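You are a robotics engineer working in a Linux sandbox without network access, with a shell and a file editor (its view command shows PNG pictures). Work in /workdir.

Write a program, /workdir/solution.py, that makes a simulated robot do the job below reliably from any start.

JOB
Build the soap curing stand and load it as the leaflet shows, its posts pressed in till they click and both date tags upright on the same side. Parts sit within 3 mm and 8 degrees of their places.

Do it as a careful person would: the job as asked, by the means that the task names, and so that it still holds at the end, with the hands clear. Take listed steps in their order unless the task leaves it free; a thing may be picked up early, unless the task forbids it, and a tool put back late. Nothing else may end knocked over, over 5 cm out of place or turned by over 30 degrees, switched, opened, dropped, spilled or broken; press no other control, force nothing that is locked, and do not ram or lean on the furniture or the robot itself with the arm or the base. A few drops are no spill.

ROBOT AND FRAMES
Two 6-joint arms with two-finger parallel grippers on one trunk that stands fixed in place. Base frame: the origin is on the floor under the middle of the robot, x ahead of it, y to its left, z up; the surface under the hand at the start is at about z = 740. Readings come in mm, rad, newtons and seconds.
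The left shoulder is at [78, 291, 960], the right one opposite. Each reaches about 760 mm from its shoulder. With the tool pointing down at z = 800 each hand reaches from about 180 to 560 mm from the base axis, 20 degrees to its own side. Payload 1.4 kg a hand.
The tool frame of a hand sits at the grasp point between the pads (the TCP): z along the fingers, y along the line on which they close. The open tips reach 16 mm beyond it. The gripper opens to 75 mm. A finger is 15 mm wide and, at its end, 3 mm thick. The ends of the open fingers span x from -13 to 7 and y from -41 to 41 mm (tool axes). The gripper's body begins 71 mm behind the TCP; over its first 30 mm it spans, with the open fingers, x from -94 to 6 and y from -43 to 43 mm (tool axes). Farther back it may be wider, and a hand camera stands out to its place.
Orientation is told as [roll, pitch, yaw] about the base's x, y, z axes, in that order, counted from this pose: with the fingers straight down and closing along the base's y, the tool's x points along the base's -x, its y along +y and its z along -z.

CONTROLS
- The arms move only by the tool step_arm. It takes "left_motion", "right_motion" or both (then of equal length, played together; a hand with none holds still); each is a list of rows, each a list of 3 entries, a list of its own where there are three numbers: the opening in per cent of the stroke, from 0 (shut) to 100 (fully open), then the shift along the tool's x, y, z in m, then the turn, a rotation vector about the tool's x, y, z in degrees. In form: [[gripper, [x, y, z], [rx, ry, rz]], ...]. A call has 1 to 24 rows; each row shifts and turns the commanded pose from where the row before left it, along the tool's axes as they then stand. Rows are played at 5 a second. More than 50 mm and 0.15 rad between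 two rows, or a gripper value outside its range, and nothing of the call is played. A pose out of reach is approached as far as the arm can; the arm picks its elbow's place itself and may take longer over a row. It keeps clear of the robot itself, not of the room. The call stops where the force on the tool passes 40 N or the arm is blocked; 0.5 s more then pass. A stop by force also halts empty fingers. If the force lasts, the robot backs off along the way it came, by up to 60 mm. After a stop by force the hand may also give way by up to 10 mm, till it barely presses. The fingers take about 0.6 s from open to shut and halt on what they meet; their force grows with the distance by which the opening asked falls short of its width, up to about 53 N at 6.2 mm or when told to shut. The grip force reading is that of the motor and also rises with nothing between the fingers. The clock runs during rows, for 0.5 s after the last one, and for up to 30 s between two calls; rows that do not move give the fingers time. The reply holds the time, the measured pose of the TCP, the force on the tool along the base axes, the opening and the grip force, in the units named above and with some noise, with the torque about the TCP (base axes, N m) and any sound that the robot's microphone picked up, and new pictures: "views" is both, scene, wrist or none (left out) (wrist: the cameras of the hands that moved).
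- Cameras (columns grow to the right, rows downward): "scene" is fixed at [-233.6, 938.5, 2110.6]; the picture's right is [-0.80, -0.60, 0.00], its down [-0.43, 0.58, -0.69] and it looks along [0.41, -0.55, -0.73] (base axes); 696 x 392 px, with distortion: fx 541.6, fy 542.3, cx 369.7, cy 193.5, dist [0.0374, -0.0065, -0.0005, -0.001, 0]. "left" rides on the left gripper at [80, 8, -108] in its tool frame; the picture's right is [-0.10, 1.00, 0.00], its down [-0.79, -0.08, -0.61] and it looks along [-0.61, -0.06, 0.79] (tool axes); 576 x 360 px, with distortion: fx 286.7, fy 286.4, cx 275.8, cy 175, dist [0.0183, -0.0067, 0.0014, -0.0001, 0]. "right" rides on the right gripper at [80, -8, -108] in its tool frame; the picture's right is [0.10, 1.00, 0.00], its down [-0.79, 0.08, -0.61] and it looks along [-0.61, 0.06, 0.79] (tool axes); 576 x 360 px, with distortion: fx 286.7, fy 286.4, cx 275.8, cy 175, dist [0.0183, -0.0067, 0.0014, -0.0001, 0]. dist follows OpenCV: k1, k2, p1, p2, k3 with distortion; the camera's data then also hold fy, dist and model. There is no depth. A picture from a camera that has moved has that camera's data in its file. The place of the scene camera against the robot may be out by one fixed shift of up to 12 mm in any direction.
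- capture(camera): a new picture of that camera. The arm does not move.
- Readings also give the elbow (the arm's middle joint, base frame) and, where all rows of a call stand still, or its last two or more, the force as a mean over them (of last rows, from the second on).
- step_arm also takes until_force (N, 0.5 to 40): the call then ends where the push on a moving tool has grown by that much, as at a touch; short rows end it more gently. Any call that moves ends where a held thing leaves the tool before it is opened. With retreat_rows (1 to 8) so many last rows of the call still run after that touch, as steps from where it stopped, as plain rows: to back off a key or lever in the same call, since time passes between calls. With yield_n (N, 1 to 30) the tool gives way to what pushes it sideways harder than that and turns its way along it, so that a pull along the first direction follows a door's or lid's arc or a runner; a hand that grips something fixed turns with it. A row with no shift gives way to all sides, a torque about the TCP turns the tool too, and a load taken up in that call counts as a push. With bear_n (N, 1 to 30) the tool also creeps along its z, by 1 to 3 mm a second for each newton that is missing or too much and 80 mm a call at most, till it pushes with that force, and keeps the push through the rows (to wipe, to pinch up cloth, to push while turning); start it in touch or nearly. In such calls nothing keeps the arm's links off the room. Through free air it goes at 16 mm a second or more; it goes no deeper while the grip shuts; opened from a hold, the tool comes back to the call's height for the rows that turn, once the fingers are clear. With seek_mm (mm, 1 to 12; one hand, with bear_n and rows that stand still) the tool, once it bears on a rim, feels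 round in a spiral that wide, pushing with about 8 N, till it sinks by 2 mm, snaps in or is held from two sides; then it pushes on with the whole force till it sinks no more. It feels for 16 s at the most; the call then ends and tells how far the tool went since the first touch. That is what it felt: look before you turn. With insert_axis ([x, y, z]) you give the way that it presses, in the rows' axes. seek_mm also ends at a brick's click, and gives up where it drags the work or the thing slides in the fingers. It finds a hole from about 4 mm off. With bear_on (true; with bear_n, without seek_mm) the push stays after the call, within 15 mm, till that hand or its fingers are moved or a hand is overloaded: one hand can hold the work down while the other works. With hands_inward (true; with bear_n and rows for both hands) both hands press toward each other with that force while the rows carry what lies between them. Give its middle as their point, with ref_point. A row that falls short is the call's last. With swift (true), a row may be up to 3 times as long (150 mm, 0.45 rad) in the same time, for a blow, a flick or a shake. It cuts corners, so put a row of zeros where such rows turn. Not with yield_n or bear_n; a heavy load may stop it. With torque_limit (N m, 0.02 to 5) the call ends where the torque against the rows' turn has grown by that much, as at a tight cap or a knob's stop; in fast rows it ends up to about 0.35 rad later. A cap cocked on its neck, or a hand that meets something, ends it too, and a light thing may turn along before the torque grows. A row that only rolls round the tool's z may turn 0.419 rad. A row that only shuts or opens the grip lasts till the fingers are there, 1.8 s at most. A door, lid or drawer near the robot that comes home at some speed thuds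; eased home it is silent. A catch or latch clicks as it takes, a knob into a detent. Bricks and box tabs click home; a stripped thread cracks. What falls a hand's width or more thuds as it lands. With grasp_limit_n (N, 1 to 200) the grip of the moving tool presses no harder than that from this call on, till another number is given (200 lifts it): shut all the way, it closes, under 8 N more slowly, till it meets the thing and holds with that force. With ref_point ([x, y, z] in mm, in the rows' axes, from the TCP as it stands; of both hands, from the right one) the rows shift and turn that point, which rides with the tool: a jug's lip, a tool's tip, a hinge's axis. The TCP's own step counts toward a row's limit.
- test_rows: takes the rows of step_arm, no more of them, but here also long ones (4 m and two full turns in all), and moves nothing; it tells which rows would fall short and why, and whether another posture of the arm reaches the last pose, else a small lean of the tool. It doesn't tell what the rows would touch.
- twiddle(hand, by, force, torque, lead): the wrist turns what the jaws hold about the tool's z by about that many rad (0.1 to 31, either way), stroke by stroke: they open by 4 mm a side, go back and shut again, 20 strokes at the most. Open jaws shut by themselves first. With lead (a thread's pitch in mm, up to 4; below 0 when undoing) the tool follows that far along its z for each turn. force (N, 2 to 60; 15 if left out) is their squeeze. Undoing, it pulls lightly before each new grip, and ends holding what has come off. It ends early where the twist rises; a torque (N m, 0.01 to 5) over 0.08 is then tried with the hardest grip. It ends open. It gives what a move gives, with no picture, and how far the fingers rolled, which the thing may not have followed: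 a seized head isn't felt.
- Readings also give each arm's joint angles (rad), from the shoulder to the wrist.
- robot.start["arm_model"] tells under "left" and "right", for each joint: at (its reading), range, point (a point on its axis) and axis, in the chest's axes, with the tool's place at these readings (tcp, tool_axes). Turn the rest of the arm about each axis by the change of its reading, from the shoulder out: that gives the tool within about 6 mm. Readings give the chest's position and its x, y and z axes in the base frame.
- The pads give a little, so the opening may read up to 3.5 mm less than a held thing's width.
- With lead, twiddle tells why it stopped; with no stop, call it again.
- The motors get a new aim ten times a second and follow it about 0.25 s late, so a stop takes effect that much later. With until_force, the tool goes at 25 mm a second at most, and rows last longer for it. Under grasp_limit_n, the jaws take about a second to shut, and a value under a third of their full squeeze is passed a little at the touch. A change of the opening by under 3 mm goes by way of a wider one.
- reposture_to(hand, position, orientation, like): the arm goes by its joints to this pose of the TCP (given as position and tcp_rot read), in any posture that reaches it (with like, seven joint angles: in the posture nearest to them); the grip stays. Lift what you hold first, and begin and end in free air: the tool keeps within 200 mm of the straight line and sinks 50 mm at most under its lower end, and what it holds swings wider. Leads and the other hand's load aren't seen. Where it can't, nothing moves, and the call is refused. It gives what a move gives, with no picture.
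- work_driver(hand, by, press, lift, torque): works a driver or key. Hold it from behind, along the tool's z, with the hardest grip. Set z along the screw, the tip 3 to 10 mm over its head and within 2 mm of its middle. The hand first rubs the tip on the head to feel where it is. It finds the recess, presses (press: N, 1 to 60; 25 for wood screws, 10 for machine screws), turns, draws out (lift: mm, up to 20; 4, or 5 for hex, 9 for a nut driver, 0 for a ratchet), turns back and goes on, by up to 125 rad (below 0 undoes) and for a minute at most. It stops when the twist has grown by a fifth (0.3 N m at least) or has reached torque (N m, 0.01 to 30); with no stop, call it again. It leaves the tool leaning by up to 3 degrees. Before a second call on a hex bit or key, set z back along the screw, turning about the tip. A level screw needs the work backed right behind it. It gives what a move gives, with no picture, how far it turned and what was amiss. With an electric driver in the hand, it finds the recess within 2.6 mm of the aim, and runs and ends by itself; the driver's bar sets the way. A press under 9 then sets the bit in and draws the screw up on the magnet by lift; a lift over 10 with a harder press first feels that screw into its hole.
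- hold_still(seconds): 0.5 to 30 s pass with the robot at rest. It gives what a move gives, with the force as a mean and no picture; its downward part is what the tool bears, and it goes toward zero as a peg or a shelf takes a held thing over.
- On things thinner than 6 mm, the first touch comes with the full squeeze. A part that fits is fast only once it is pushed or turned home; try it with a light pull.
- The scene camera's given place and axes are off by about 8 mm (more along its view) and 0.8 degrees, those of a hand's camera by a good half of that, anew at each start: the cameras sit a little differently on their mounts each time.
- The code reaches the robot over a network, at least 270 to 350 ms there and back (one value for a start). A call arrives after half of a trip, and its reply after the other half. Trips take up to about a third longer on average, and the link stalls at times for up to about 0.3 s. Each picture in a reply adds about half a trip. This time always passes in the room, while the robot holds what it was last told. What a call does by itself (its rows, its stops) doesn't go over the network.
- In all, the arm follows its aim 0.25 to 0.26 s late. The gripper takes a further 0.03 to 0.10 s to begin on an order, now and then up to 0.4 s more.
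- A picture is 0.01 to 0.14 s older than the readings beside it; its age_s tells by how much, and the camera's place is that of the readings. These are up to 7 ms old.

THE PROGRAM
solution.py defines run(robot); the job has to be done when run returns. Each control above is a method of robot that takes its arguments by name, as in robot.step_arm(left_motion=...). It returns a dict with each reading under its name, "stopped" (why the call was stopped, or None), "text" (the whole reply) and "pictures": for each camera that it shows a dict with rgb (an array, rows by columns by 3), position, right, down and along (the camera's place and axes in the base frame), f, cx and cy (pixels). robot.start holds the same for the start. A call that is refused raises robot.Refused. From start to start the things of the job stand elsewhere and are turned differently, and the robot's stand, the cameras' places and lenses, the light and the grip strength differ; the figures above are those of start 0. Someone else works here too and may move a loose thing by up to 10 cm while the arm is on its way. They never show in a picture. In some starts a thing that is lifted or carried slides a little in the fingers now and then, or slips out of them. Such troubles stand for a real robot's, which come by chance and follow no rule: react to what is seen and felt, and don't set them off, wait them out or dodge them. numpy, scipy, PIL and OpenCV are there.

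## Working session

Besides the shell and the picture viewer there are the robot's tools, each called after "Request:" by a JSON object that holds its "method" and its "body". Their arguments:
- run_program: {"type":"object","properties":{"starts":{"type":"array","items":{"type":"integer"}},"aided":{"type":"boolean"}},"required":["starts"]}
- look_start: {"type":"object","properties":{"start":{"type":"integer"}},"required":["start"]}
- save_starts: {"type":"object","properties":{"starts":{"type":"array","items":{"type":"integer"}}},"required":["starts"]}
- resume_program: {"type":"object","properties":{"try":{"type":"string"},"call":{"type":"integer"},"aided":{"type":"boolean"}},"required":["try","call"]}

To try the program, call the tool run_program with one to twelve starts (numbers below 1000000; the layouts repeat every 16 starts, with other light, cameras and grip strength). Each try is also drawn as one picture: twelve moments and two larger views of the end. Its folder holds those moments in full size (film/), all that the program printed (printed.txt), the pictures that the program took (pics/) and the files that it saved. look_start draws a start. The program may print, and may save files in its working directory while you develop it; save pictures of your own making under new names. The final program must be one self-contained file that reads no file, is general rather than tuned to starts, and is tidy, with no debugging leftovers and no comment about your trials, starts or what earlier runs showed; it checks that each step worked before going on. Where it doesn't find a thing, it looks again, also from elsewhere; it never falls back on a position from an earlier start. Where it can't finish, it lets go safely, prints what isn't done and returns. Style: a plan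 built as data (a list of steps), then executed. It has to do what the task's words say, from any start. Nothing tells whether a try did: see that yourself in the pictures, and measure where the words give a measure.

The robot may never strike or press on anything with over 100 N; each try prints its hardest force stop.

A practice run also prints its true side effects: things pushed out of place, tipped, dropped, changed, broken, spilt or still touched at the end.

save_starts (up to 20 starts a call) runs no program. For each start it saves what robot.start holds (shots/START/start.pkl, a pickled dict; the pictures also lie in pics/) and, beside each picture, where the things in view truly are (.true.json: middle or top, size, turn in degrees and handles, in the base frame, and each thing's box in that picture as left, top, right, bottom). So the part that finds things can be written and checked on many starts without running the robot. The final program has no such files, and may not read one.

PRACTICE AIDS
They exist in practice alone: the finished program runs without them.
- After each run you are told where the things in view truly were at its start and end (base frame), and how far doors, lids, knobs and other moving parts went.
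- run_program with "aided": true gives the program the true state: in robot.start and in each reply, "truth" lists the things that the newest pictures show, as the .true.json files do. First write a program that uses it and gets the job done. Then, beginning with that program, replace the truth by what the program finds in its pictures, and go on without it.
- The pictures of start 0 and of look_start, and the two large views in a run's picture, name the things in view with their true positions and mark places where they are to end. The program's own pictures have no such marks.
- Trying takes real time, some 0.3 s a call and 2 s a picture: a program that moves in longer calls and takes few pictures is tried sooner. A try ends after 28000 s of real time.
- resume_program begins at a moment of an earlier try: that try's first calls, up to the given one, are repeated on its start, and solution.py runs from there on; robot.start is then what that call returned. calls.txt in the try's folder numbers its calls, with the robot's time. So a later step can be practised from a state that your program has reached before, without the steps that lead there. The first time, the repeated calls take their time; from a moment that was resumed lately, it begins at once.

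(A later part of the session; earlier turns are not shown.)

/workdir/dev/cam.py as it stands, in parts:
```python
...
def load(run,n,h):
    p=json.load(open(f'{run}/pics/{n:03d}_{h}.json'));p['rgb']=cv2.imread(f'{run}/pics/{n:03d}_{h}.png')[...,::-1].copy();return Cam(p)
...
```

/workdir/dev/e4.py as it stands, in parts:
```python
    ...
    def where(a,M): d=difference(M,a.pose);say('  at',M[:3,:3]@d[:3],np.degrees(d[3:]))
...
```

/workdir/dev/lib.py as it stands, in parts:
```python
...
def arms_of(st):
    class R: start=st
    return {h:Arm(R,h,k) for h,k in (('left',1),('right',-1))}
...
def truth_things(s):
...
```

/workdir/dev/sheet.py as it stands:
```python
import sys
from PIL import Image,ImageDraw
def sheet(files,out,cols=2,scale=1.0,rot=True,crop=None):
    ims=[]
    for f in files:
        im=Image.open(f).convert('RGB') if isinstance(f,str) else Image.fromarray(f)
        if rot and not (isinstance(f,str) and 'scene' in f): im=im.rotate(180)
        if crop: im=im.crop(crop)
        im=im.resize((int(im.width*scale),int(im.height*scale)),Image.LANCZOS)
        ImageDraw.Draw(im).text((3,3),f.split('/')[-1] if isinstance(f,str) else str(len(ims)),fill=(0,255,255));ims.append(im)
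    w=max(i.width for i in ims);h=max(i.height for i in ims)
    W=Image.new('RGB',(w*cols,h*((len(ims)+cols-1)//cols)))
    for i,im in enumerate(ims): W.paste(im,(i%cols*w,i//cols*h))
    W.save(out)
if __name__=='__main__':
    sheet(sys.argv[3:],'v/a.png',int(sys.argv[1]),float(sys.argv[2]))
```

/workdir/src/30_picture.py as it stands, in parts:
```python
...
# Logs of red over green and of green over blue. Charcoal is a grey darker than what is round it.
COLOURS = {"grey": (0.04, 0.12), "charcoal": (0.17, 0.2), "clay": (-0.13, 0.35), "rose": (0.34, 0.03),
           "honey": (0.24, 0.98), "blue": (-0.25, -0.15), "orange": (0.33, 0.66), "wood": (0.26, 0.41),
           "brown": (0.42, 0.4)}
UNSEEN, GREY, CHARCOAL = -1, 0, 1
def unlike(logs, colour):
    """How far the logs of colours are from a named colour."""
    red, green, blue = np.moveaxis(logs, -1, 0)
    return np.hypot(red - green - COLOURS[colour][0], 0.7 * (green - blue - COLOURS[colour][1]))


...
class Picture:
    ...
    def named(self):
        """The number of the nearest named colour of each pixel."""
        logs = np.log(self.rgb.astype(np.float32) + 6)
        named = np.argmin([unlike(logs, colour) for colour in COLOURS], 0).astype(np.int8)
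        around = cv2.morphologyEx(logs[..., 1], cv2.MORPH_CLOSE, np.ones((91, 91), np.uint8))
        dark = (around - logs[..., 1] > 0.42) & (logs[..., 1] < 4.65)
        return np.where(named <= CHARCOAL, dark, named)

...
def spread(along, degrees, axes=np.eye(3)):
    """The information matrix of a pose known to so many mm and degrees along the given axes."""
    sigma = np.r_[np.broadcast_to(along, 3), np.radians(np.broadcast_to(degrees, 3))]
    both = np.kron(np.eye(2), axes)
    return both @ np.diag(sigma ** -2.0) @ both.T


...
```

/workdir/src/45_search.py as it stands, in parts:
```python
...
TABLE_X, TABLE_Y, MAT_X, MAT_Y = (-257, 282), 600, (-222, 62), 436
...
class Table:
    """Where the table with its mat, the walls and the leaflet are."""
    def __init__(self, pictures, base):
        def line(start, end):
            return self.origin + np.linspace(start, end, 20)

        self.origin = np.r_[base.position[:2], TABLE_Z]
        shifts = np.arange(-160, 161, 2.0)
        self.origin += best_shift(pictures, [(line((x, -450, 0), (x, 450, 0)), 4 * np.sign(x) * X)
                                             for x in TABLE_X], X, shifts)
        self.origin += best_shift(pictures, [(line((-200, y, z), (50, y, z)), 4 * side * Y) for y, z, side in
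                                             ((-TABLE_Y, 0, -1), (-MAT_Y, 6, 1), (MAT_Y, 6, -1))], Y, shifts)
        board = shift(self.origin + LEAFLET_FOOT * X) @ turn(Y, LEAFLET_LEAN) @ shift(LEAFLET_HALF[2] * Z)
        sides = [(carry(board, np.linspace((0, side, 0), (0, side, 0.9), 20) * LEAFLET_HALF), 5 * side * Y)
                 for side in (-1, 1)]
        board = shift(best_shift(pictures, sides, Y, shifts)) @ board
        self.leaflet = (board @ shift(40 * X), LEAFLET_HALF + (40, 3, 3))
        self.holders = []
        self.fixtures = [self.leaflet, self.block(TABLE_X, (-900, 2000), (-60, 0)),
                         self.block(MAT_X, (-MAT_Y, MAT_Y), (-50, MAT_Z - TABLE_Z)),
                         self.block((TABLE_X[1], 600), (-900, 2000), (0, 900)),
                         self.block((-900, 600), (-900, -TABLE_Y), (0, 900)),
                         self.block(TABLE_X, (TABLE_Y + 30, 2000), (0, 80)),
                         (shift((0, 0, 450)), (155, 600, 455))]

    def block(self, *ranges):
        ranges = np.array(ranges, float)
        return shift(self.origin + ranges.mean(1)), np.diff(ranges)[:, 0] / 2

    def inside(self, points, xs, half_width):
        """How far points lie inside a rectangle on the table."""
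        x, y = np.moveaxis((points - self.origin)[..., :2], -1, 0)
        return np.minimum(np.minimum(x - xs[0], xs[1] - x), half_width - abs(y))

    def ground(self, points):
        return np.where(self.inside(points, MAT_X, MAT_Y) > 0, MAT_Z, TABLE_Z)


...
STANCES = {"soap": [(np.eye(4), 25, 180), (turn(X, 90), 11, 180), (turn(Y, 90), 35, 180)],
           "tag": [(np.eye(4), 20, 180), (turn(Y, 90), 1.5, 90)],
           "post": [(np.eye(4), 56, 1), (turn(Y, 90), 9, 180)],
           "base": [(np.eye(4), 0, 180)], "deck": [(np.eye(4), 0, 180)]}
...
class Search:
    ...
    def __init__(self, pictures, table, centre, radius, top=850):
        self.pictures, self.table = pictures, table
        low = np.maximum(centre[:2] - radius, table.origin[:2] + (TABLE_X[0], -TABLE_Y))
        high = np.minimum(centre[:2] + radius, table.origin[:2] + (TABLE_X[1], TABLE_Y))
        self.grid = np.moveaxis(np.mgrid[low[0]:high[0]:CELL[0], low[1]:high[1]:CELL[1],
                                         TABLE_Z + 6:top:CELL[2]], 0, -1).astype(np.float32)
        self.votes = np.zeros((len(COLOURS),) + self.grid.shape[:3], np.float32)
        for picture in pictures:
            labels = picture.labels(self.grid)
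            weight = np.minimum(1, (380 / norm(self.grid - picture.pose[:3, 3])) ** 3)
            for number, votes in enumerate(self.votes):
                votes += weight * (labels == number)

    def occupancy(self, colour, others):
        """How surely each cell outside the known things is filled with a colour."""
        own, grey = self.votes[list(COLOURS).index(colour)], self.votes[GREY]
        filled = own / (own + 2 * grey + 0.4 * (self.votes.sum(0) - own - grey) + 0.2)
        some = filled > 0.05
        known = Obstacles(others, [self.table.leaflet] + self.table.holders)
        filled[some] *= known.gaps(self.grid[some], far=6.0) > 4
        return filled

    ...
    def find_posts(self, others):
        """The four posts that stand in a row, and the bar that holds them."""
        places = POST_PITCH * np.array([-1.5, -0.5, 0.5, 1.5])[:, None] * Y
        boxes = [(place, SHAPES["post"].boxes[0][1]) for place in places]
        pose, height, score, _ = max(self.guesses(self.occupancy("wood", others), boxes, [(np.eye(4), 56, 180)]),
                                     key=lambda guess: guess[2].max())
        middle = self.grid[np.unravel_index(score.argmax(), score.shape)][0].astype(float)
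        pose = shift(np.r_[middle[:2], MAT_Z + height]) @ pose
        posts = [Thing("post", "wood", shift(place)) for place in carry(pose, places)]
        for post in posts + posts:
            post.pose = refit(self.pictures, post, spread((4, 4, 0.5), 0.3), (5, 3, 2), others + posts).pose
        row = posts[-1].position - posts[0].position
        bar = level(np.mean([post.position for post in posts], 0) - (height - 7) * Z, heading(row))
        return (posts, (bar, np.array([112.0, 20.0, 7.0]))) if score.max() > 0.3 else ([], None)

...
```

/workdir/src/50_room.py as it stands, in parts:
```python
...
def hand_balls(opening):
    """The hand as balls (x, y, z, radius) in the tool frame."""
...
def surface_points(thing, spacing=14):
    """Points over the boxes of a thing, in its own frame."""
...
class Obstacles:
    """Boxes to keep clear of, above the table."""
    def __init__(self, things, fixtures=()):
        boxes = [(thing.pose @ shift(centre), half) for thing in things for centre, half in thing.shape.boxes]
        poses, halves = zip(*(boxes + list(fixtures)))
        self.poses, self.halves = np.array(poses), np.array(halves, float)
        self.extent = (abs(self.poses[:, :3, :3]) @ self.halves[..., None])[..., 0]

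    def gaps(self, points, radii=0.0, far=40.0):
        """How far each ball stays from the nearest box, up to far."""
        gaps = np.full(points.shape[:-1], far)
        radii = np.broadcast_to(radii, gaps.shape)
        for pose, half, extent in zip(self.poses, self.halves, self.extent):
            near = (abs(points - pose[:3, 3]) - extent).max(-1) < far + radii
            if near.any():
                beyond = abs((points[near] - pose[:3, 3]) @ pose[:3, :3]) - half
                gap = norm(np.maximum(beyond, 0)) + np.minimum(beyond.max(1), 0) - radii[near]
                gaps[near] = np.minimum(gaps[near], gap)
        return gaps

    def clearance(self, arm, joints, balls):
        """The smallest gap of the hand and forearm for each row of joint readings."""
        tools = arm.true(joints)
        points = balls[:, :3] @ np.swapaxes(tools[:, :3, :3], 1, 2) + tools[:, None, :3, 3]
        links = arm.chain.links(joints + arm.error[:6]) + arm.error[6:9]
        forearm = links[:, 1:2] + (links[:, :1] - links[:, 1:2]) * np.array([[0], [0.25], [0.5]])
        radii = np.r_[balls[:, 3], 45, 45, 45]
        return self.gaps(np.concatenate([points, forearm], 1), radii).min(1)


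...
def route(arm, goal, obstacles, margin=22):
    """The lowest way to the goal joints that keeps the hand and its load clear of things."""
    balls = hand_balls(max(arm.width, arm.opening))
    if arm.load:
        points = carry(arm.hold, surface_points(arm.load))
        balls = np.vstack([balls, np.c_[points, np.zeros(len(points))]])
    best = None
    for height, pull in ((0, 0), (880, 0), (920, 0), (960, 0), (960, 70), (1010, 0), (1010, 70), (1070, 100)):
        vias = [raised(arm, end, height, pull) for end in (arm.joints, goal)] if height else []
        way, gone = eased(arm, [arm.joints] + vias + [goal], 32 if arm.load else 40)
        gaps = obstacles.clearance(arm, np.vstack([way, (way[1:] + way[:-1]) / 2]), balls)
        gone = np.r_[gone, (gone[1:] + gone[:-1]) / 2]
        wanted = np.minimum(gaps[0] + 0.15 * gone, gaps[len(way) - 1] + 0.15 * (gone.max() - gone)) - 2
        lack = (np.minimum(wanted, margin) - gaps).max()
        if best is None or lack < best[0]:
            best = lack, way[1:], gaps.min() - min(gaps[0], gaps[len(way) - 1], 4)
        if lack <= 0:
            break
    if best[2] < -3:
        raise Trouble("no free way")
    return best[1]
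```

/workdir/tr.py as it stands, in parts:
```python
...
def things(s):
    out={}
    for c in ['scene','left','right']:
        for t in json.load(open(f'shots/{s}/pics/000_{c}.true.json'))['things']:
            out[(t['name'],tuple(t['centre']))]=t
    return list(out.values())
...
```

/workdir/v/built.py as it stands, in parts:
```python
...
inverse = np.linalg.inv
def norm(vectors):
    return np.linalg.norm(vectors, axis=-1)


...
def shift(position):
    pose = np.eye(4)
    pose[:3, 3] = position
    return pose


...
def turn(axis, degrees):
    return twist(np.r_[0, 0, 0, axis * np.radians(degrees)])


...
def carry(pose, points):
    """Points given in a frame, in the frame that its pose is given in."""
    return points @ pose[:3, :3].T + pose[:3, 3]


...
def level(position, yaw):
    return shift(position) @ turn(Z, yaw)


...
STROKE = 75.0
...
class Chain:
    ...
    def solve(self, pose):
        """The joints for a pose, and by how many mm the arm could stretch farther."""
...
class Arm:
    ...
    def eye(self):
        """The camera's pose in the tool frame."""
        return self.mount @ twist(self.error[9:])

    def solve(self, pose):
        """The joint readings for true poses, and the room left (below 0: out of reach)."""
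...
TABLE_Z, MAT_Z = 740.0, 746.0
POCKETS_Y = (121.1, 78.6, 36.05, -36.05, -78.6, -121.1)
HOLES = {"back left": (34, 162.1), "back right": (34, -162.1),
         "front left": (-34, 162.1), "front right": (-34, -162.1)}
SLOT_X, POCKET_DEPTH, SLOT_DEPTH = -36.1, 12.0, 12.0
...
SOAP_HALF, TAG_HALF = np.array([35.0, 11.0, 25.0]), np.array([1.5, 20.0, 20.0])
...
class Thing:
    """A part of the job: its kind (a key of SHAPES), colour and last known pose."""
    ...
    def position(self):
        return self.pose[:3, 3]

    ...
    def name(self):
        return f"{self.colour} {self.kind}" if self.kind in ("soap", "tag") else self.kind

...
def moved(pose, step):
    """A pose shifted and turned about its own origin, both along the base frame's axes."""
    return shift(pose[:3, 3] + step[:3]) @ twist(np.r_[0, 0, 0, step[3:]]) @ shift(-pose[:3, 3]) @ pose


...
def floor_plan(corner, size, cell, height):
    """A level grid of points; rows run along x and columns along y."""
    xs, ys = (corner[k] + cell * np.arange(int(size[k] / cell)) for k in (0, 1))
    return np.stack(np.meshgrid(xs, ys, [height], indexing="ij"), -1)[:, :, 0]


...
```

View /workdir/v/a.png

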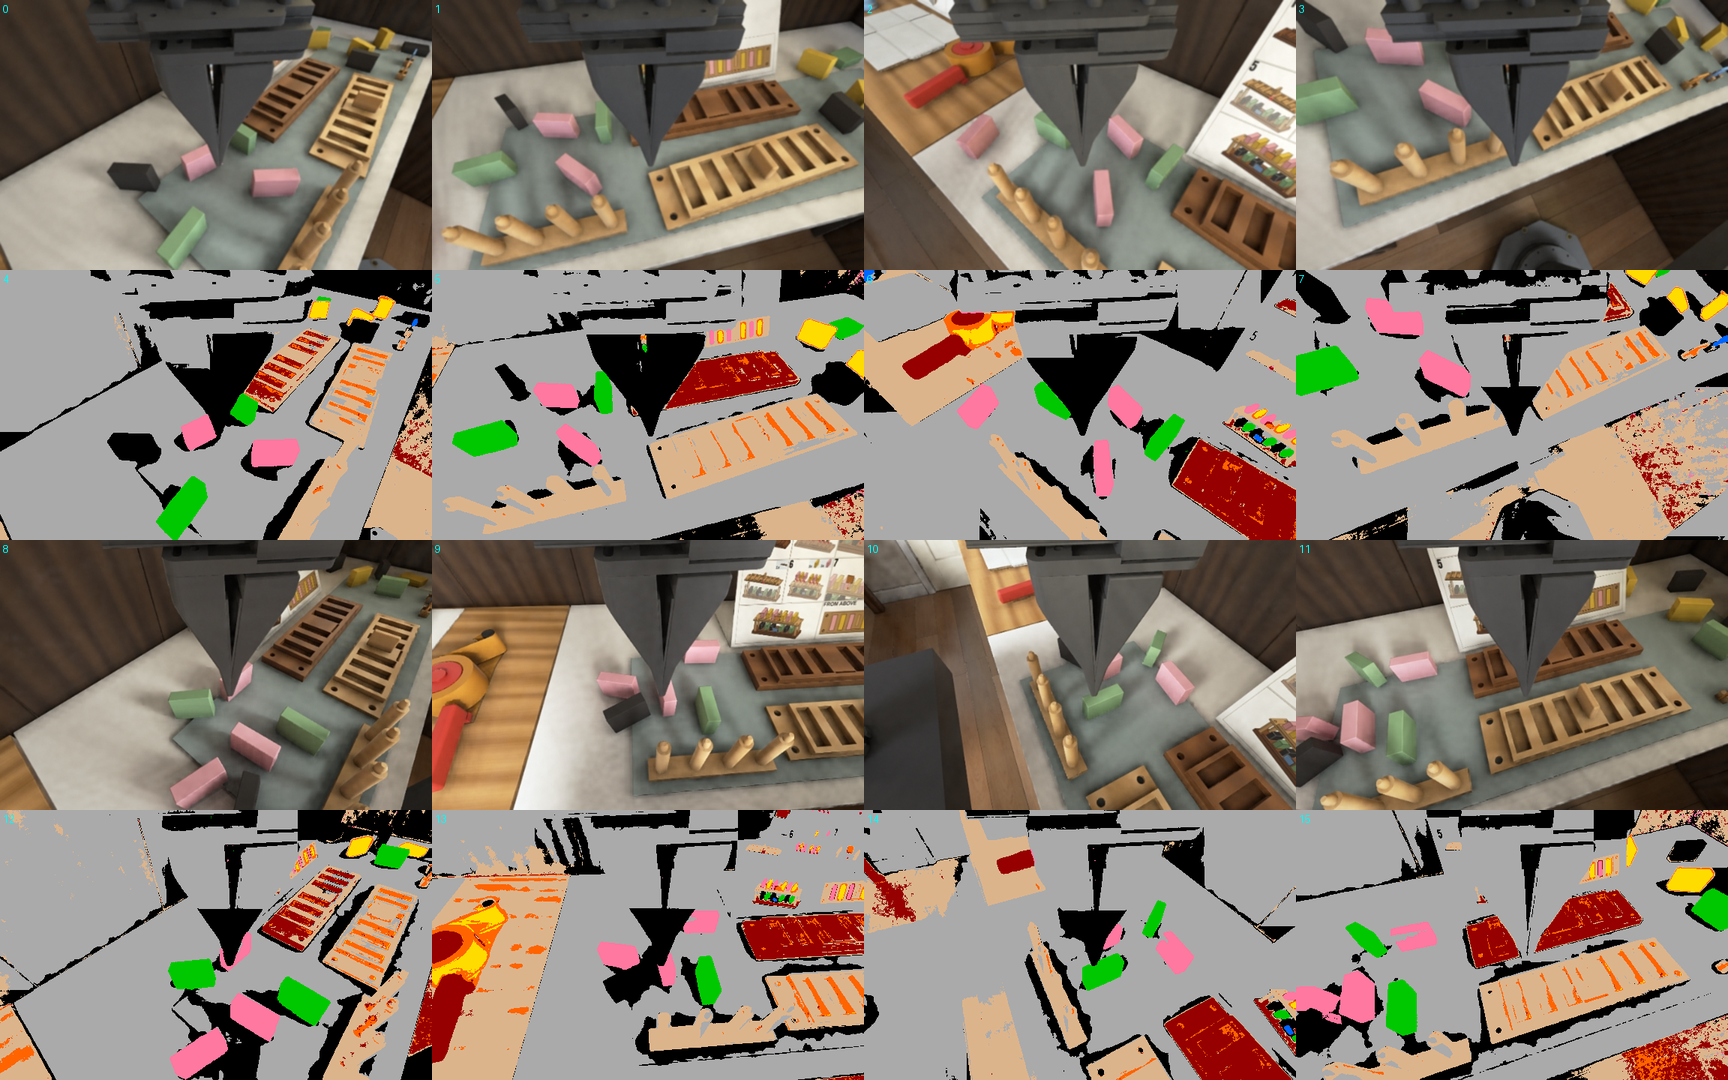

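```bash
cd /workdir; python - <<'EOF'
s=open('src/30_picture.py').read()
s=s.replace('''    """How far the logs of colours are from a named colour."""
    red, green, blue = np.moveaxis(logs, -1, 0)
    return np.hypot(red - green - COLOURS[colour][0], 0.7 * (green - blue - COLOURS[colour][1]))
''','''    """How far the logs of colours are from a named colour, which pales in bright light."""
    red, green, blue = np.moveaxis(logs, -1, 0)
    strength = 1 - 0.7 * (green - 4.95).clip(0)
    return np.hypot(red - green - strength * COLOURS[colour][0], 0.7 * (green - blue - strength * COLOURS[colour][1]))
''')
s=s.replace('''        named = np.argmin([unlike(logs, colour) for colour in COLOURS], 0).astype(np.int8)
''','''        distances = [unlike(logs, colour) for colour in COLOURS]
        distances[CHARCOAL] += (logs[..., 1] > 4.8)
        named = np.argmin(distances, 0).astype(np.int8)
''')
s=s.replace('"rose": (0.34, 0.03)','"rose": (0.36, 0.03)').replace('"honey": (0.24, 0.98)','"honey": (0.27, 1.05)').replace('"wood": (0.26, 0.41)','"wood": (0.27, 0.42)').replace('"orange": (0.33, 0.66)','"orange": (0.36, 0.7)')
open('src/30_picture.py','w').write(s)
s=open('src/45_search.py').read()
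s=s.replace('''        own, grey = self.votes[list(COLOURS).index(colour)], self.votes[GREY]
''','''        own, grey = self.votes[list(COLOURS).index(colour)], self.votes[GREY]
        if colour == "wood":
            own = own + 0.7 * self.votes[list(COLOURS).index("orange")]
''')
s=s.replace("table.origin[:2] + (TABLE_X[1], TABLE_Y))","table.origin[:2] + (TABLE_X[1], TABLE_Y - 20))")
s=s.replace("spread((4, 4, 0.5), 0.3), (5, 3, 2)","spread((4, 4, 0.5), 0.3), (7, 5, 3, 2)")
open('src/45_search.py','w').write(s)
EOF
(timeout 300 python -u dev/t5.py 2 3 5 6 8 > v/o1.txt 2>&1 &  timeout 300 python -u dev/t5.py 9 12 13 14 15 > v/o2.txt 2>&1; wait); cat v/o1.txt v/o2.txt
```

```text
== 2 table [ 1.09 -0.97] leaflet 11.03112748958867 0.1 1.4
  posts [[-0.6, -0.4, 0.3], [-0.6, -0.2, -0.0], [-0.0, 0.8, -0.1], [-0.5, 0.8, 0.1]]
  rose soap      [623. 177. 751.] err [ 2.11 -0.29 -0.48] 69.0 7.1 share 0.70 0.70 n444
  clay soap      [ 628. -638.  751.] err [-1.61 -3.74 -0.45] -84.0 1.0 share 0.77 0.76 n378
  cpu 8.6 shares 0.52 0.75
== 3 table [0.58 0.56] leaflet -3.4411578850480566 0.1 1.4
  posts [[-0.4, 0.8, -0.0], [0.4, 0.8, 0.1], [1.2, 1.7, 0.1], [0.1, 2.0, 0.3]]
  cpu 7.9 shares 0.39 0.81
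== 5 table [1.26 1.87] leaflet 13.866459223431306 0.1 1.2
  posts [[-1.2, -0.0, 0.2], [-1.3, 0.2, 0.3], [-1.7, 0.4, 0.3], [-1.6, 0.7, 0.3]]
  cpu 8.4 shares 0.48 0.75
== 6 table [-1.84 -3.16] leaflet -1.1578211750244805 0.1 1.6
  posts [[-0.8, 0.1, 0.1], [-0.7, 0.3, 0.1], [-0.5, 0.9, 0.2], [-0.4, 0.9, 0.2]]
  rose soap      [585.  99. 751.] err [ 0.22 -1.18 -1.78] 81.0 1.8 share 0.77 0.76 n414
  cpu 8.2 shares 0.58 0.745
== 8 table [ 1.49 -1.19] leaflet 4.808760924098962 0.1 1.2
  posts [[-1.4, 0.7, 0.1], [-1.6, 0.4, 0.2], [-2.4, 0.7, 0.2], [-1.6, 1.4, 0.3]]
  charcoal soap  [ 484. -586.  751.] err [ 2.46 -1.77  0.67] 4.9 0.8 share 0.88 0.87 n275
  cpu 8.1 shares 0.46 0.825
== 9 table [-2.27  0.38] leaflet 0.37541041516830376 0.1 1.5
  posts [[-1.9, 1.2, 0.0], [-1.8, 1.3, 0.2], [-1.7, 1.8, 0.3], [-1.0, 2.6, 0.3]]
  cpu 8.4 shares 0.55 0.73
== 12 table [-1.83  0.26] leaflet 26.259439248089052 0.1 1.4
  posts [[-0.7, 1.1, -0.0], [-0.4, 1.2, 0.1], [-0.4, 1.3, 0.2], [-0.1, 1.4, 0.3]]
  cpu 8.1 shares 0.46 0.76
== 13 table [-2.85 -0.44] leaflet 11.557848742813732 0.1 1.2
  posts [[-2.6, -0.1, 0.2], [-2.9, 0.4, 0.5], [-3.0, 0.5, 0.4], [-3.6, 1.4, 0.2]]
  cpu 8.2 shares 0.55 0.76
== 14 table [-5.01 -0.67] leaflet -18.67415858104242 0.1 1.7
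  posts [[-2.4, -0.2, 0.2], [-2.6, 0.2, 0.3], [-2.7, 0.5, 0.4], [-2.9, 1.3, 0.3]]
  cpu 9.9 shares 0.57 0.765
== 15 table [-1.25  1.17] leaflet -74.82513496237675 0.1 1.3
  posts [[-0.3, -0.8, 0.0], [-0.3, -0.5, -0.0], [-0.4, -0.1, 0.1], [-0.2, 0.3, 0.1]]
  cpu 8.3 shares 0.54 0.8200000000000001
```

```bash
cd /workdir; cat > src/60_planner.py <<'EOF'
# -------------------------------------------------------------------------------- grasps

Grasp = namedtuple("Grasp", "pose width cost")
Move = namedtuple("Move", "cost thing arm grasp askew target")
BACK_OFF, LIFT = 58.0, 26.0
REGRASP_COST, SWITCH_COST, ASKEW_COST = 3.5, 0.4, 0.09


def fan(closing, angles, width, cost, point, back):
    """Grasps that close along one axis of a thing and come at a point from several angles."""
    for angle in angles:
        approach = carry(turn(closing, angle), X if closing[2] else -Z)
        pose = shift(point - approach * (back(approach) if callable(back) else back))
        pose[:3, :3] = np.c_[np.cross(closing, approach), closing, approach]
        yield Grasp(pose, width, cost)


def soap_skin(approach):
    return max(15, np.min(SOAP_HALF / (abs(approach) + 1e-6)) - 5)


GRASPS = {"soap": [grasp for closing, cost in ((X, 0.7), (Y, 0), (Z, 0.2)) for back, more in ((13, 0), (soap_skin, 0.3))
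                   for grasp in fan(closing, np.arange(0, 180, 7.5), 2 * SOAP_HALF @ closing, cost + more, 0 * Z, back)],
          "tag": [*fan(Y, np.arange(-52.5, 53, 7.5), 40, 0, 12 * Z, 6), *fan(X, np.arange(-45, 46, 7.5), 3, 0.3, 14 * Z, 3)],
          "post": [*fan(Y, np.arange(-52.5, 53, 7.5), 18, 0, 31 * Z, 2),
                   *fan(Y, np.arange(-135, 136, 7.5), 18, 0.5, 20 * Z, 11)],
          "deck": [*fan(Y, np.arange(-30, 46, 7.5), 10, 0, 44 * Z, 5), *fan(X, np.arange(-30, 31, 7.5), 50, 0.4, 44 * Z, 5)]}
GRASPS["tag"] += [Grasp(turn(Z, 180) @ pose, *rest) for pose, *rest in []]
GRASPS["deck"] += [Grasp(turn(Z, 180) @ pose, *rest) for pose, *rest in GRASPS["deck"]]
SYMMETRIES = {"soap": [np.eye(4)] + [turn(axis, 180) for axis in (X, Y, Z)], "tag": [np.eye(4), turn(Z, 180)],
              "post": [turn(Z, yaw) for yaw in range(0, 360, 10)], "deck": [np.eye(4)]}
HAND_CORNERS = np.array([(7.5, 0, 16, 0), (-7, 0, 16, 0), (-94, 0, -71, 8), (87, 0, -117, 28)])


def opening_for(width, askew=0):
    """An opening that just lets the fingers pass a thing, which may stand askew to them."""
    return min(STROKE, width + 10 + 1.3 * abs(askew))


def approach_poses(tools):
    """Tool poses of grasps, and on the ways to them and up from them."""
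    return np.stack([tools, tools @ shift(-BACK_OFF / 2 * Z), tools @ shift(-BACK_OFF * Z), shift(LIFT * Z) @ tools])


class Choices:
    """What it costs each arm to take or leave a thing with each grasp, at several resting poses.

    Reach is worked out for all of them at once, the room round the hand only by check.
    """

    def __init__(self, arms, table, kind, poses, grasps=None):
        self.arms, self.kind, self.poses = arms, kind, np.array(poses)
        self.grasps = grasps or GRASPS[kind]
        self.copies = np.array(SYMMETRIES[kind])[:, None] @ np.array([grasp.pose for grasp in self.grasps])
        self.costs = np.full((len(poses), len(arms)) + self.copies.shape[:2], np.inf, np.float32)
        self.checked = set()
        upward = np.einsum("pi,sgij->psgj", self.poses[:, 2, :3], self.copies[:, :, :3, :3])
        row, copy, grasp = np.nonzero((upward[..., 2] < -0.55) & (abs(upward[..., 1]) < 0.5))
        tools = self.poses[row] @ self.copies[copy, grasp]
        corners = HAND_CORNERS[:, :3] @ np.swapaxes(tools[:, :3, :3], 1, 2) + tools[:, None, :3, 3]
        above = (corners[..., 2] - HAND_CORNERS[:, 3] - table.ground(corners)).min(1)
        lean = np.degrees(np.arctan2(-tools[:, 2, 0], -tools[:, 2, 2]))
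        cost = np.array([each.cost for each in self.grasps])[grasp] + abs(lean - 18) / 90 + abs(tools[:, 2, 1])
        for number, arm in enumerate(arms):
            room = arm.solve(tools)[1]
            self.costs[row, number, copy, grasp] = np.where((room > 0) & (above > 2),
                                                            cost + (1 - room / 30).clip(0) ** 2, np.inf)

    def check(self, row, obstacles, real=None, askew=0):
        """Strikes out the grasps at one pose for which there is no room. real is the thing as it stands."""
        self.checked.add(row)
        itself = Obstacles([real or Thing(self.kind, "", self.poses[row])])
        widths = np.array([grasp.width for grasp in self.grasps])
        for (arm, costs), width in itertools.product(zip(self.arms, self.costs[row]), set(widths)):
            some = np.isfinite(costs) & (widths == width)
            if some.any():
                joints, room = arm.solve(approach_poses(self.poses[row] @ self.copies[some]))
                balls = hand_balls(opening_for(width, askew))
                gap = obstacles.clearance(arm, joints.reshape(-1, 6), balls).reshape(room.shape).min(0)
                own = itself.clearance(arm, joints[:3].reshape(-1, 6), balls).reshape(3, -1).min(0)
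                costs[some] += np.where((room.min(0) > -1) & (gap > 2) & (own > 2), (1.5 - gap / 6).clip(0), np.inf)

    def best(self):
        """Rows of poses by columns of arm and grasp, whichever way round the thing is taken."""
        return self.costs.min(2).reshape(len(self.poses), -1)

    def choice(self, row, column):
        """The arm, the grasp, and the symmetry by which it fits the pose."""
        number, grasp = divmod(column, len(self.grasps))
        return self.arms[number], self.grasps[grasp], SYMMETRIES[self.kind][self.costs[row, number, :, grasp].argmin()]


class Planner:
    """Finds how to take one thing to a goal, if need be by setting it down on the way."""

    def __init__(self, arms, table, thing, others):
        self.arms, self.table, self.thing = arms, table, thing
        self.obstacles = Obstacles(others, table.fixtures + table.holders)
        self.askew = np.array([0, -10, 10, -20, 20, -30, 30] if thing.kind == "soap" else [0])
        poses = [moved(thing.pose, np.r_[0, 0, 0, 0, 0, np.radians(yaw)]) for yaw in self.askew]
        self.source = Choices(arms, table, thing.kind, poses)
        self.source.check(0, self.obstacles)

    def resting_poses(self):
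        """Poses in which the thing could be set down, on the freest spots of table and mat."""
        table, thing = self.table, self.thing
        if thing.kind == "deck":
            spots = [thing.position] + [table.origin + (x, y, 0) for x in (-150, -138) for y in (-25, 0, 25)]
            return [level(np.r_[spot[:2], MAT_Z], yaw) for spot in spots for yaw in (0, 180)]
        grid = floor_plan(table.origin[:2] + (TABLE_X[0], -TABLE_Y), (540, 1200), 15, MAT_Z + 14).reshape(-1, 3)
        raised_things = Obstacles(self.obstacles.things, table.holders + table.fixtures[2:])
        free = np.minimum(raised_things.gaps(grid, far=110.0), table.inside(grid, TABLE_X, TABLE_Y) + 10)
        distance = np.min([norm((grid - arm.chain.shoulder)[:, :2]) for arm in self.arms], 0)
        free[(abs(table.inside(grid, MAT_X, MAT_Y)) < 42) | (distance > 620) | (free < 40) | (grid[:, 0] < 270)] = 0
        free[table.inside(grid, TABLE_X, TABLE_Y) < 70] = 0
        poses = []
        while free.max() > 0 and len(poses) < 1300:
            spot = grid[free.argmax()]
            free[norm(grid - spot) < 50] = 0
            for stance, height, yaws in STANCES[thing.kind][thing.kind != "soap":]:
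                poses += [level(np.r_[spot[:2], table.ground(spot) + height], yaw) @ stance
                          for yaw in range(0, 180 if thing.kind == "soap" else 360, 15)]
        return poses

    def check_stop(self, stops, row):
        """Strikes out a resting pose, or grasps at it, if other things are too near."""
        points = carry(stops.poses[row], surface_points(self.thing))
        points[:, 2] = np.maximum(points[:, 2], MAT_Z + 8)
        if self.obstacles.gaps(points).min() < 9:
            stops.costs[row] = np.inf
        stops.check(row, self.obstacles)

    def move_to(self, goal, active, direct):
        """The first move of the cheapest way to the goal pose, or None."""
        end = Choices(self.arms, self.table, self.thing.kind, [goal])
        end.check(0, self.obstacles)
        stops = Choices(self.arms, self.table, self.thing.kind, [goal] + ([] if direct else self.resting_poses()))
        stops.costs[0], stops.checked = end.costs[0], {0}
        tall = (stops.poses[:, 2, 3] > MAT_Z + 27) * (self.thing.kind == "soap") * 0.7
        switch = np.repeat([SWITCH_COST * (arm is not active) for arm in self.arms], len(stops.grasps))
        costs = stops.best()
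        while True:
            rest = np.r_[0, np.full(len(costs) - 1, np.inf)]
            for _ in range(0 if direct else 3):
                by_grasp = (costs + rest[:, None]).min(0)
                rest[1:] = (REGRASP_COST + tall + (costs + by_grasp).min(1))[1:]
            by_grasp = (costs + rest[:, None]).min(0)
            totals = self.source.best() + by_grasp + switch + ASKEW_COST * abs(self.askew)[:, None]
            first, column = np.unravel_index(totals.argmin(), totals.shape)
            if not np.isfinite(totals.min()):
                return None
            if first not in self.source.checked:
                self.source.check(first, self.obstacles, self.thing, self.askew[first])
                continue
            rows = [(costs[:, column] + rest).argmin()]
            while rows[-1] and len(rows) < 5:
                rows.append((costs[:, (costs[rows[-1]] + by_grasp).argmin()] + rest).argmin())
            if stops.checked.issuperset(rows):
                arm, grasp, taken = self.source.choice(first, column)
                grasp = grasp._replace(pose=taken @ grasp.pose)
                target = stops.poses[rows[0]] @ stops.choice(rows[0], column)[2] @ inverse(taken)
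                return Move(totals.min(), self.thing, arm, grasp, self.askew[first], target), len(rows)
            for row in set(rows) - stops.checked:
                self.check_stop(stops, row)
                costs[row] = stops.costs[row].min(1).ravel()
EOF
python - <<'EOF'
s=open('/workdir/src/60_planner.py').read()
s=s.replace('GRASPS["tag"] += [Grasp(turn(Z, 180) @ pose, *rest) for pose, *rest in []]\n','')
open('/workdir/src/60_planner.py','w').write(s)
s=open('/workdir/src/50_room.py').read()
s=s.replace('''        boxes = [(thing.pose @ shift(centre), half) for thing in things''','''        self.things = things
        boxes = [(thing.pose @ shift(centre), half) for thing in things''')
s=s.replace('''        for pose, half, extent in zip(self.poses, self.halves, self.extent):
            near =''','''        cloud, centres = points.reshape(-1, 3), self.poses[:, :3, 3]
        away = np.maximum(cloud.min(0, initial=1e9) - centres, centres - cloud.max(0, initial=-1e9)) - self.extent
        some = away.max(1) < far + radii.max(initial=0)
        for pose, half, extent in zip(self.poses[some], self.halves[some], self.extent[some]):
            near =''')
s=s.replace("def clearance(self, arm, joints, balls):","def clearance(self, arm, joints, balls, far=12.0):").replace("return self.gaps(np.concatenate([points, forearm], 1), radii).min(1)","return self.gaps(np.concatenate([points, forearm], 1), radii, far).min(1)")
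s=s.replace("(way[1:] + way[:-1]) / 2]), balls)","(way[1:] + way[:-1]) / 2]), balls, margin + 2.0)")
open('/workdir/src/50_room.py','w').write(s)
s=open('/workdir/src/45_search.py').read()
s=s.replace('''        self.fixtures = [self.leaflet, self.block(TABLE_X, (-900, 2000), (-60, 0)),
                         self.block(MAT_X, (-MAT_Y, MAT_Y), (-50, MAT_Z - TABLE_Z)),
''','''        self.fixtures = [self.block(TABLE_X, (-900, 2000), (-60, -5)), self.block(MAT_X, (-MAT_Y, MAT_Y), (-50, 1)),
                         self.leaflet,
''')
open('/workdir/src/45_search.py','w').write(s)
EOF
cat > dev/t9.py <<'EOF'
from lib import *
cv2.setNumThreads(1)
import json
def layout(s):
    st=pickle.load(open('/workdir/shots/%d/start.pkl'%s,'rb'));A=arms_of(st);A=[A['right'],A['left']];TT,b=truth_things(s)
    from tr import things
    tr={t['name']:t for t in things(s)}
    T=[Thing(k,c,level(np.r_[tr[n]['centre'][:2],746],tr[n]['yaw']+90)) for k,c,n in (('base','brown','curing stand base'),('deck','wood','upper deck'))]
    if os.path.exists('/workdir/v/things%d.pkl'%s):
        class U(pickle.Unpickler):
            def find_class(s,m,n): return Table if n=='Table' else super().find_class(m,n)
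        tab0,L=U(open('/workdir/v/things%d.pkl'%s,'rb')).load();ly=tab0.leaflet[0][1,3]-tab0.origin[1]
        for t in TT:
            if t.kind=='soap':
                M=min((M for k,c,M in L if c==t.colour),key=lambda M:norm(M[:3,3]-t.position)).copy();M[:3,3]=t.position;t.pose=M
    else: ly=0
    seq=[0*X,0*X,ly*Y]
    g=globals();import lib;old=lib.best_shift;lib.best_shift=lambda *a:seq.pop(0)
    tab=Table([],Thing('base','',shift(b)));lib.best_shift=old
    tab.holders=[(shift((b[0]-188,b[1]+307,753)),np.array([20,112,7.]))]+[(shift(np.r_[t.position[:2],754]),np.array([13,19,8.])) for t in TT if t.kind=='tag']
    return A,tab,T,TT
def steps(T):
    B,D=T
    yield [('soap',c,B.pose@shift((0,y,43))) for c,y in zip(['charcoal','clay']*3,POCKETS_Y)]
    yield [('tag','blue',B.pose@shift((SLOT_X,0,38)))]
    H=sorted((B.pose@shift((x,y,59)) for x,y in HOLES.values()),key=lambda M:-M[0,3])
    yield [('post','wood',M) for M in H]
    yield [('deck','wood',B.pose@shift(100*Z))]
    yield [('soap',c,D.pose@shift((0,y,33))) for c,y in zip(['rose','honey']*3,POCKETS_Y)]
    yield [('tag','orange',D.pose@shift((SLOT_X,0,28)))]
def lean_of(M): return int(np.degrees(np.arctan2(-M[2,0],-M[2,2])))
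if __name__=='__main__':
  for s in map(int,sys.argv[1:]):
    A,tab,T,TT=layout(s);ALL=T+TT;t0=time.process_time();act=A[0];n=0;out=[];done=[]
    for seats in steps(T):
        while seats:
            loose=[t for t in ALL if t not in done and any((t.kind,t.colour)==q[:2] for q in seats)]
            PL={id(t):Planner(A,tab,t,[x for x in ALL if x is not t]) for t in loose}
            C={(id(t),i):PL[id(t)].move_to(q[2],act,True) for t in loose for i,q in enumerate(seats) if (t.kind,t.colour)==q[:2]}
            def c(t,i): m=C[id(t),i];return m[0].cost if m else 8+norm(t.position-seats[i][2][:3,3])/300
            pairs=[]
            for col in {q[1] for q in seats}:
                I=[i for i,q in enumerate(seats) if q[1]==col]
                pairs+=min((list(zip(p,I)) for p in itertools.permutations([t for t in loose if t.colour==col],len(I))),key=lambda P:sum(c(*x) for x in P))
            for t,i in sorted(pairs,key=lambda x:c(*x)):
                m=C[id(t),i] if c(t,i)<3.5 else PL[id(t)].move_to(seats[i][2],act,False)
                if m: break
            else:
                out.append('\n   STUCK %s\n'%[(t.name,t.position) for t,i in pairs]);done+=[t for t,i in pairs]
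                for t,i in pairs: t.pose=seats[i][2]
                break
            m,h=m;n+=1;act=m.arm
            if h>1 or m.cost>2.6 or m.askew: out.append('[%s %s%s w%d l%d>%d a%d h%d c%.1f]'%(t.name[:6],m.arm.name[0],t.position[:2].astype(int),m.grasp.width,lean_of(t.pose@m.grasp.pose),lean_of(m.target@m.grasp.pose),m.askew,h,m.cost))
            t.pose=m.target
            if h==1: done.append(t);seats.pop(i)
            if n>60: break
    print(s,'moves',n,'cpu %.0f'%(time.process_time()-t0),' '.join(out))
EOF
(timeout 550 python -u dev/t9.py 0 1 2 3  > v/o1.txt 2>&1 &  timeout 550 python -u dev/t9.py 8 9 10 11 > v/o2.txt 2>&1; wait); cat v/o1.txt v/o2.txt
```

```text
0 moves 18 cpu 21 [clay s l[368 386] w22 l22>22 a-10 h1 c1.6] [charco r[ 725 -335] w22 l52>52 a-10 h1 c3.4] 
   STUCK [('orange tag', array([ 348., -332.,  766.]))]

1 moves 17 cpu 17 [clay s r[ 621 -434] w22 l45>45 a20 h1 c3.0] 
   STUCK [('charcoal soap', array([ 737., -332.,  765.]))]
 [blue t r[ 398 -372] w3 l37>37 a0 h1 c3.2] 
   STUCK [('deck', array([446., -22., 746.]))]
 [honey  r[ 613 -253] w70 l52>52 a0 h2 c8.4] 
   STUCK [('orange tag', array([ 398., -282.,  766.]))]

2 moves 20 cpu 26 [clay s l[641  50] w70 l44>-45 a0 h2 c7.3] [clay s r[ 628 -638] w70 l44>-45 a0 h2 c6.6] 
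   STUCK [('charcoal soap', array([ 683., -514.,  765.]))]
 [rose s l[623 177] w70 l45>-37 a0 h2 c6.2] 
   STUCK [('orange tag', array([ 348., -482.,  766.]))]

3 moves 18 cpu 21 
   STUCK [('blue tag', array([ 348., -422.,  766.]))]
 [deck r[ 420 -119] w50 l-7>-7 a0 h2 c5.2] [rose s l[575 434] w22 l37>37 a20 h1 c3.3] 
   STUCK [('orange tag', array([ 348., -332.,  766.]))]

8 moves 22 cpu 16 [clay s l[613 188] w22 l38>37 a0 h2 c4.8] [charco r[ 484 -586] w50 l14>15 a0 h3 c10.8] [charco r[ 464 -632] w70 l-37>52 a0 h2 c6.3] [rose s l[703 198] w70 l50>52 a0 h2 c6.5] 
   STUCK [('orange tag', array([ 398., -382.,  766.]))]

9 moves 19 cpu 17 [clay s r[592 152] w22 l52>52 a20 h1 c4.2] [charco r[ 400 -538] w50 l-36>52 a10 h2 c9.1] 
   STUCK [('clay soap', array([ 687., -484.,  751.]))]
 [deck r[436 -94] w50 l0>0 a0 h2 c6.0] [rose s l[603 241] w22 l45>45 a-20 h1 c3.2] 
   STUCK [('orange tag', array([ 398., -332.,  766.]))]

10 moves 18 cpu 18 [clay s l[475 343] w22 l30>30 a-10 h1 c2.8] [blue t r[ 398 -372] w3 l37>37 a0 h1 c3.6] 
   STUCK [('deck', array([446., -22., 746.]))]
 [honey  r[ 661 -427] w22 l52>52 a30 h1 c4.3] [rose s l[625 214] w70 l45>45 a0 h2 c6.6] 
   STUCK [('orange tag', array([ 398., -282.,  766.]))]

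11 moves 18 cpu 27 [blue t r[ 298 -372] w3 l29>29 a0 h1 c2.7] 
   STUCK [('orange tag', array([ 298., -282.,  766.]))]
```

```bash
cd /workdir; cat > dev/t10.py <<'EOF'
from t9 import *
def why(A,tab,t,O,pose,real=None):
    C=Choices(A,tab,t.kind,[pose]);c=C.costs[0];out=[]
    for a,s,g in zip(*np.nonzero(np.isfinite(c))):
        M=pose@C.copies[s,g];arm=A[a];j,room=arm.solve(approach_poses(M));w=C.grasps[g].width;balls=hand_balls(opening_for(w))
        gs=sorted([(round(Obstacles([o]).clearance(arm,j,balls).min(),1),o.name) for o in O]+[(round(Obstacles([],[f]).clearance(arm,j,balls).min(),1),'fix%d'%k) for k,f in enumerate(tab.fixtures+tab.holders)])
        own=Obstacles([Thing(t.kind,'',pose)]).clearance(arm,j[:3],balls).min()
        out.append('  %s w%d lean%d g%d room%s own%.1f %s'%(arm.name[0],w,lean_of(M),g,room.astype(int),own,[(float(a),b) for a,b in gs[:2] if a<6]))
    print(t.name,pose[:3,3],len(out));print('\n'.join(out[:8]))
for s,name,pos in ((1,'charcoal soap',(737,-332)),(2,'charcoal soap',(683,-514)),(9,'clay soap',(687,-484)),(1,'deck',(446,-22))):
    A,tab,T,TT=layout(s);t=min((x for x in T+TT if x.name==name),key=lambda x:norm(x.position[:2]-pos));O=[x for x in T+TT if x is not t]
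    print(s,t.pose[:3,:3].round(2).tolist());why(A,tab,t,O,t.pose)
    if name=='deck': why(A,tab,t,O,T[0].pose@shift(100*Z))
EOF
timeout 200 python dev/t10.py
```

```text
1 [[0.26, -0.97, 0.0], [0.97, 0.26, 0.0], [0.0, 0.0, 1.0]]
charcoal soap [ 737. -332.  765.] 2
  r w70 lean52 g41 room[26 47 69 25] own2.5 [(0.4, 'honey soap')]
  r w70 lean45 g42 room[ 0 18 36 -1] own2.5 [(3.9, 'honey soap')]
2 [[0.15, -0.99, -0.01], [0.99, 0.15, -0.0], [0.0, -0.01, 1.0]]
charcoal soap [ 683. -514.  765.] 2
  r w70 lean45 g18 room[20 39 57 18] own2.5 [(-0.1, 'honey soap'), (5.3, 'charcoal soap')]
  r w70 lean45 g42 room[21 40 58 20] own2.5 [(0.8, 'honey soap'), (5.3, 'charcoal soap')]
9 [[-0.21, 0.01, 0.98], [0.98, -0.0, 0.21], [0.01, 1.0, -0.01]]
clay soap [ 687. -484.  751.] 2
  r w70 lean44 g6 room[ 5 20 35  4] own2.5 [(-10.3, 'honey soap')]
  r w70 lean44 g30 room[ 6 21 36  5] own2.5 [(-9.5, 'honey soap')]
1 [[1.0, 0.0, 0.0], [0.0, 1.0, 0.0], [0.0, 0.0, 1.0]]
deck [446. -22. 746.] 20
  r w10 lean29 g0 room[118 123 126 113] own5.0 []
  r w10 lean22 g1 room[92 95 95 87] own5.0 []
  r w10 lean14 g2 room[66 66 64 61] own5.0 []
  r w10 lean7 g3 room[40 37 33 35] own5.0 []
  r w10 lean0 g4 room[14  9  2  9] own5.0 []
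  r w50 lean-29 g19 room[ 2  7 13  2] own5.0 []
  r w50 lean29 g31 room[97 98 97 92] own5.0 []
  r w50 lean22 g32 room[80 79 77 74] own5.0 []
deck [586. -22. 846.] 0
```

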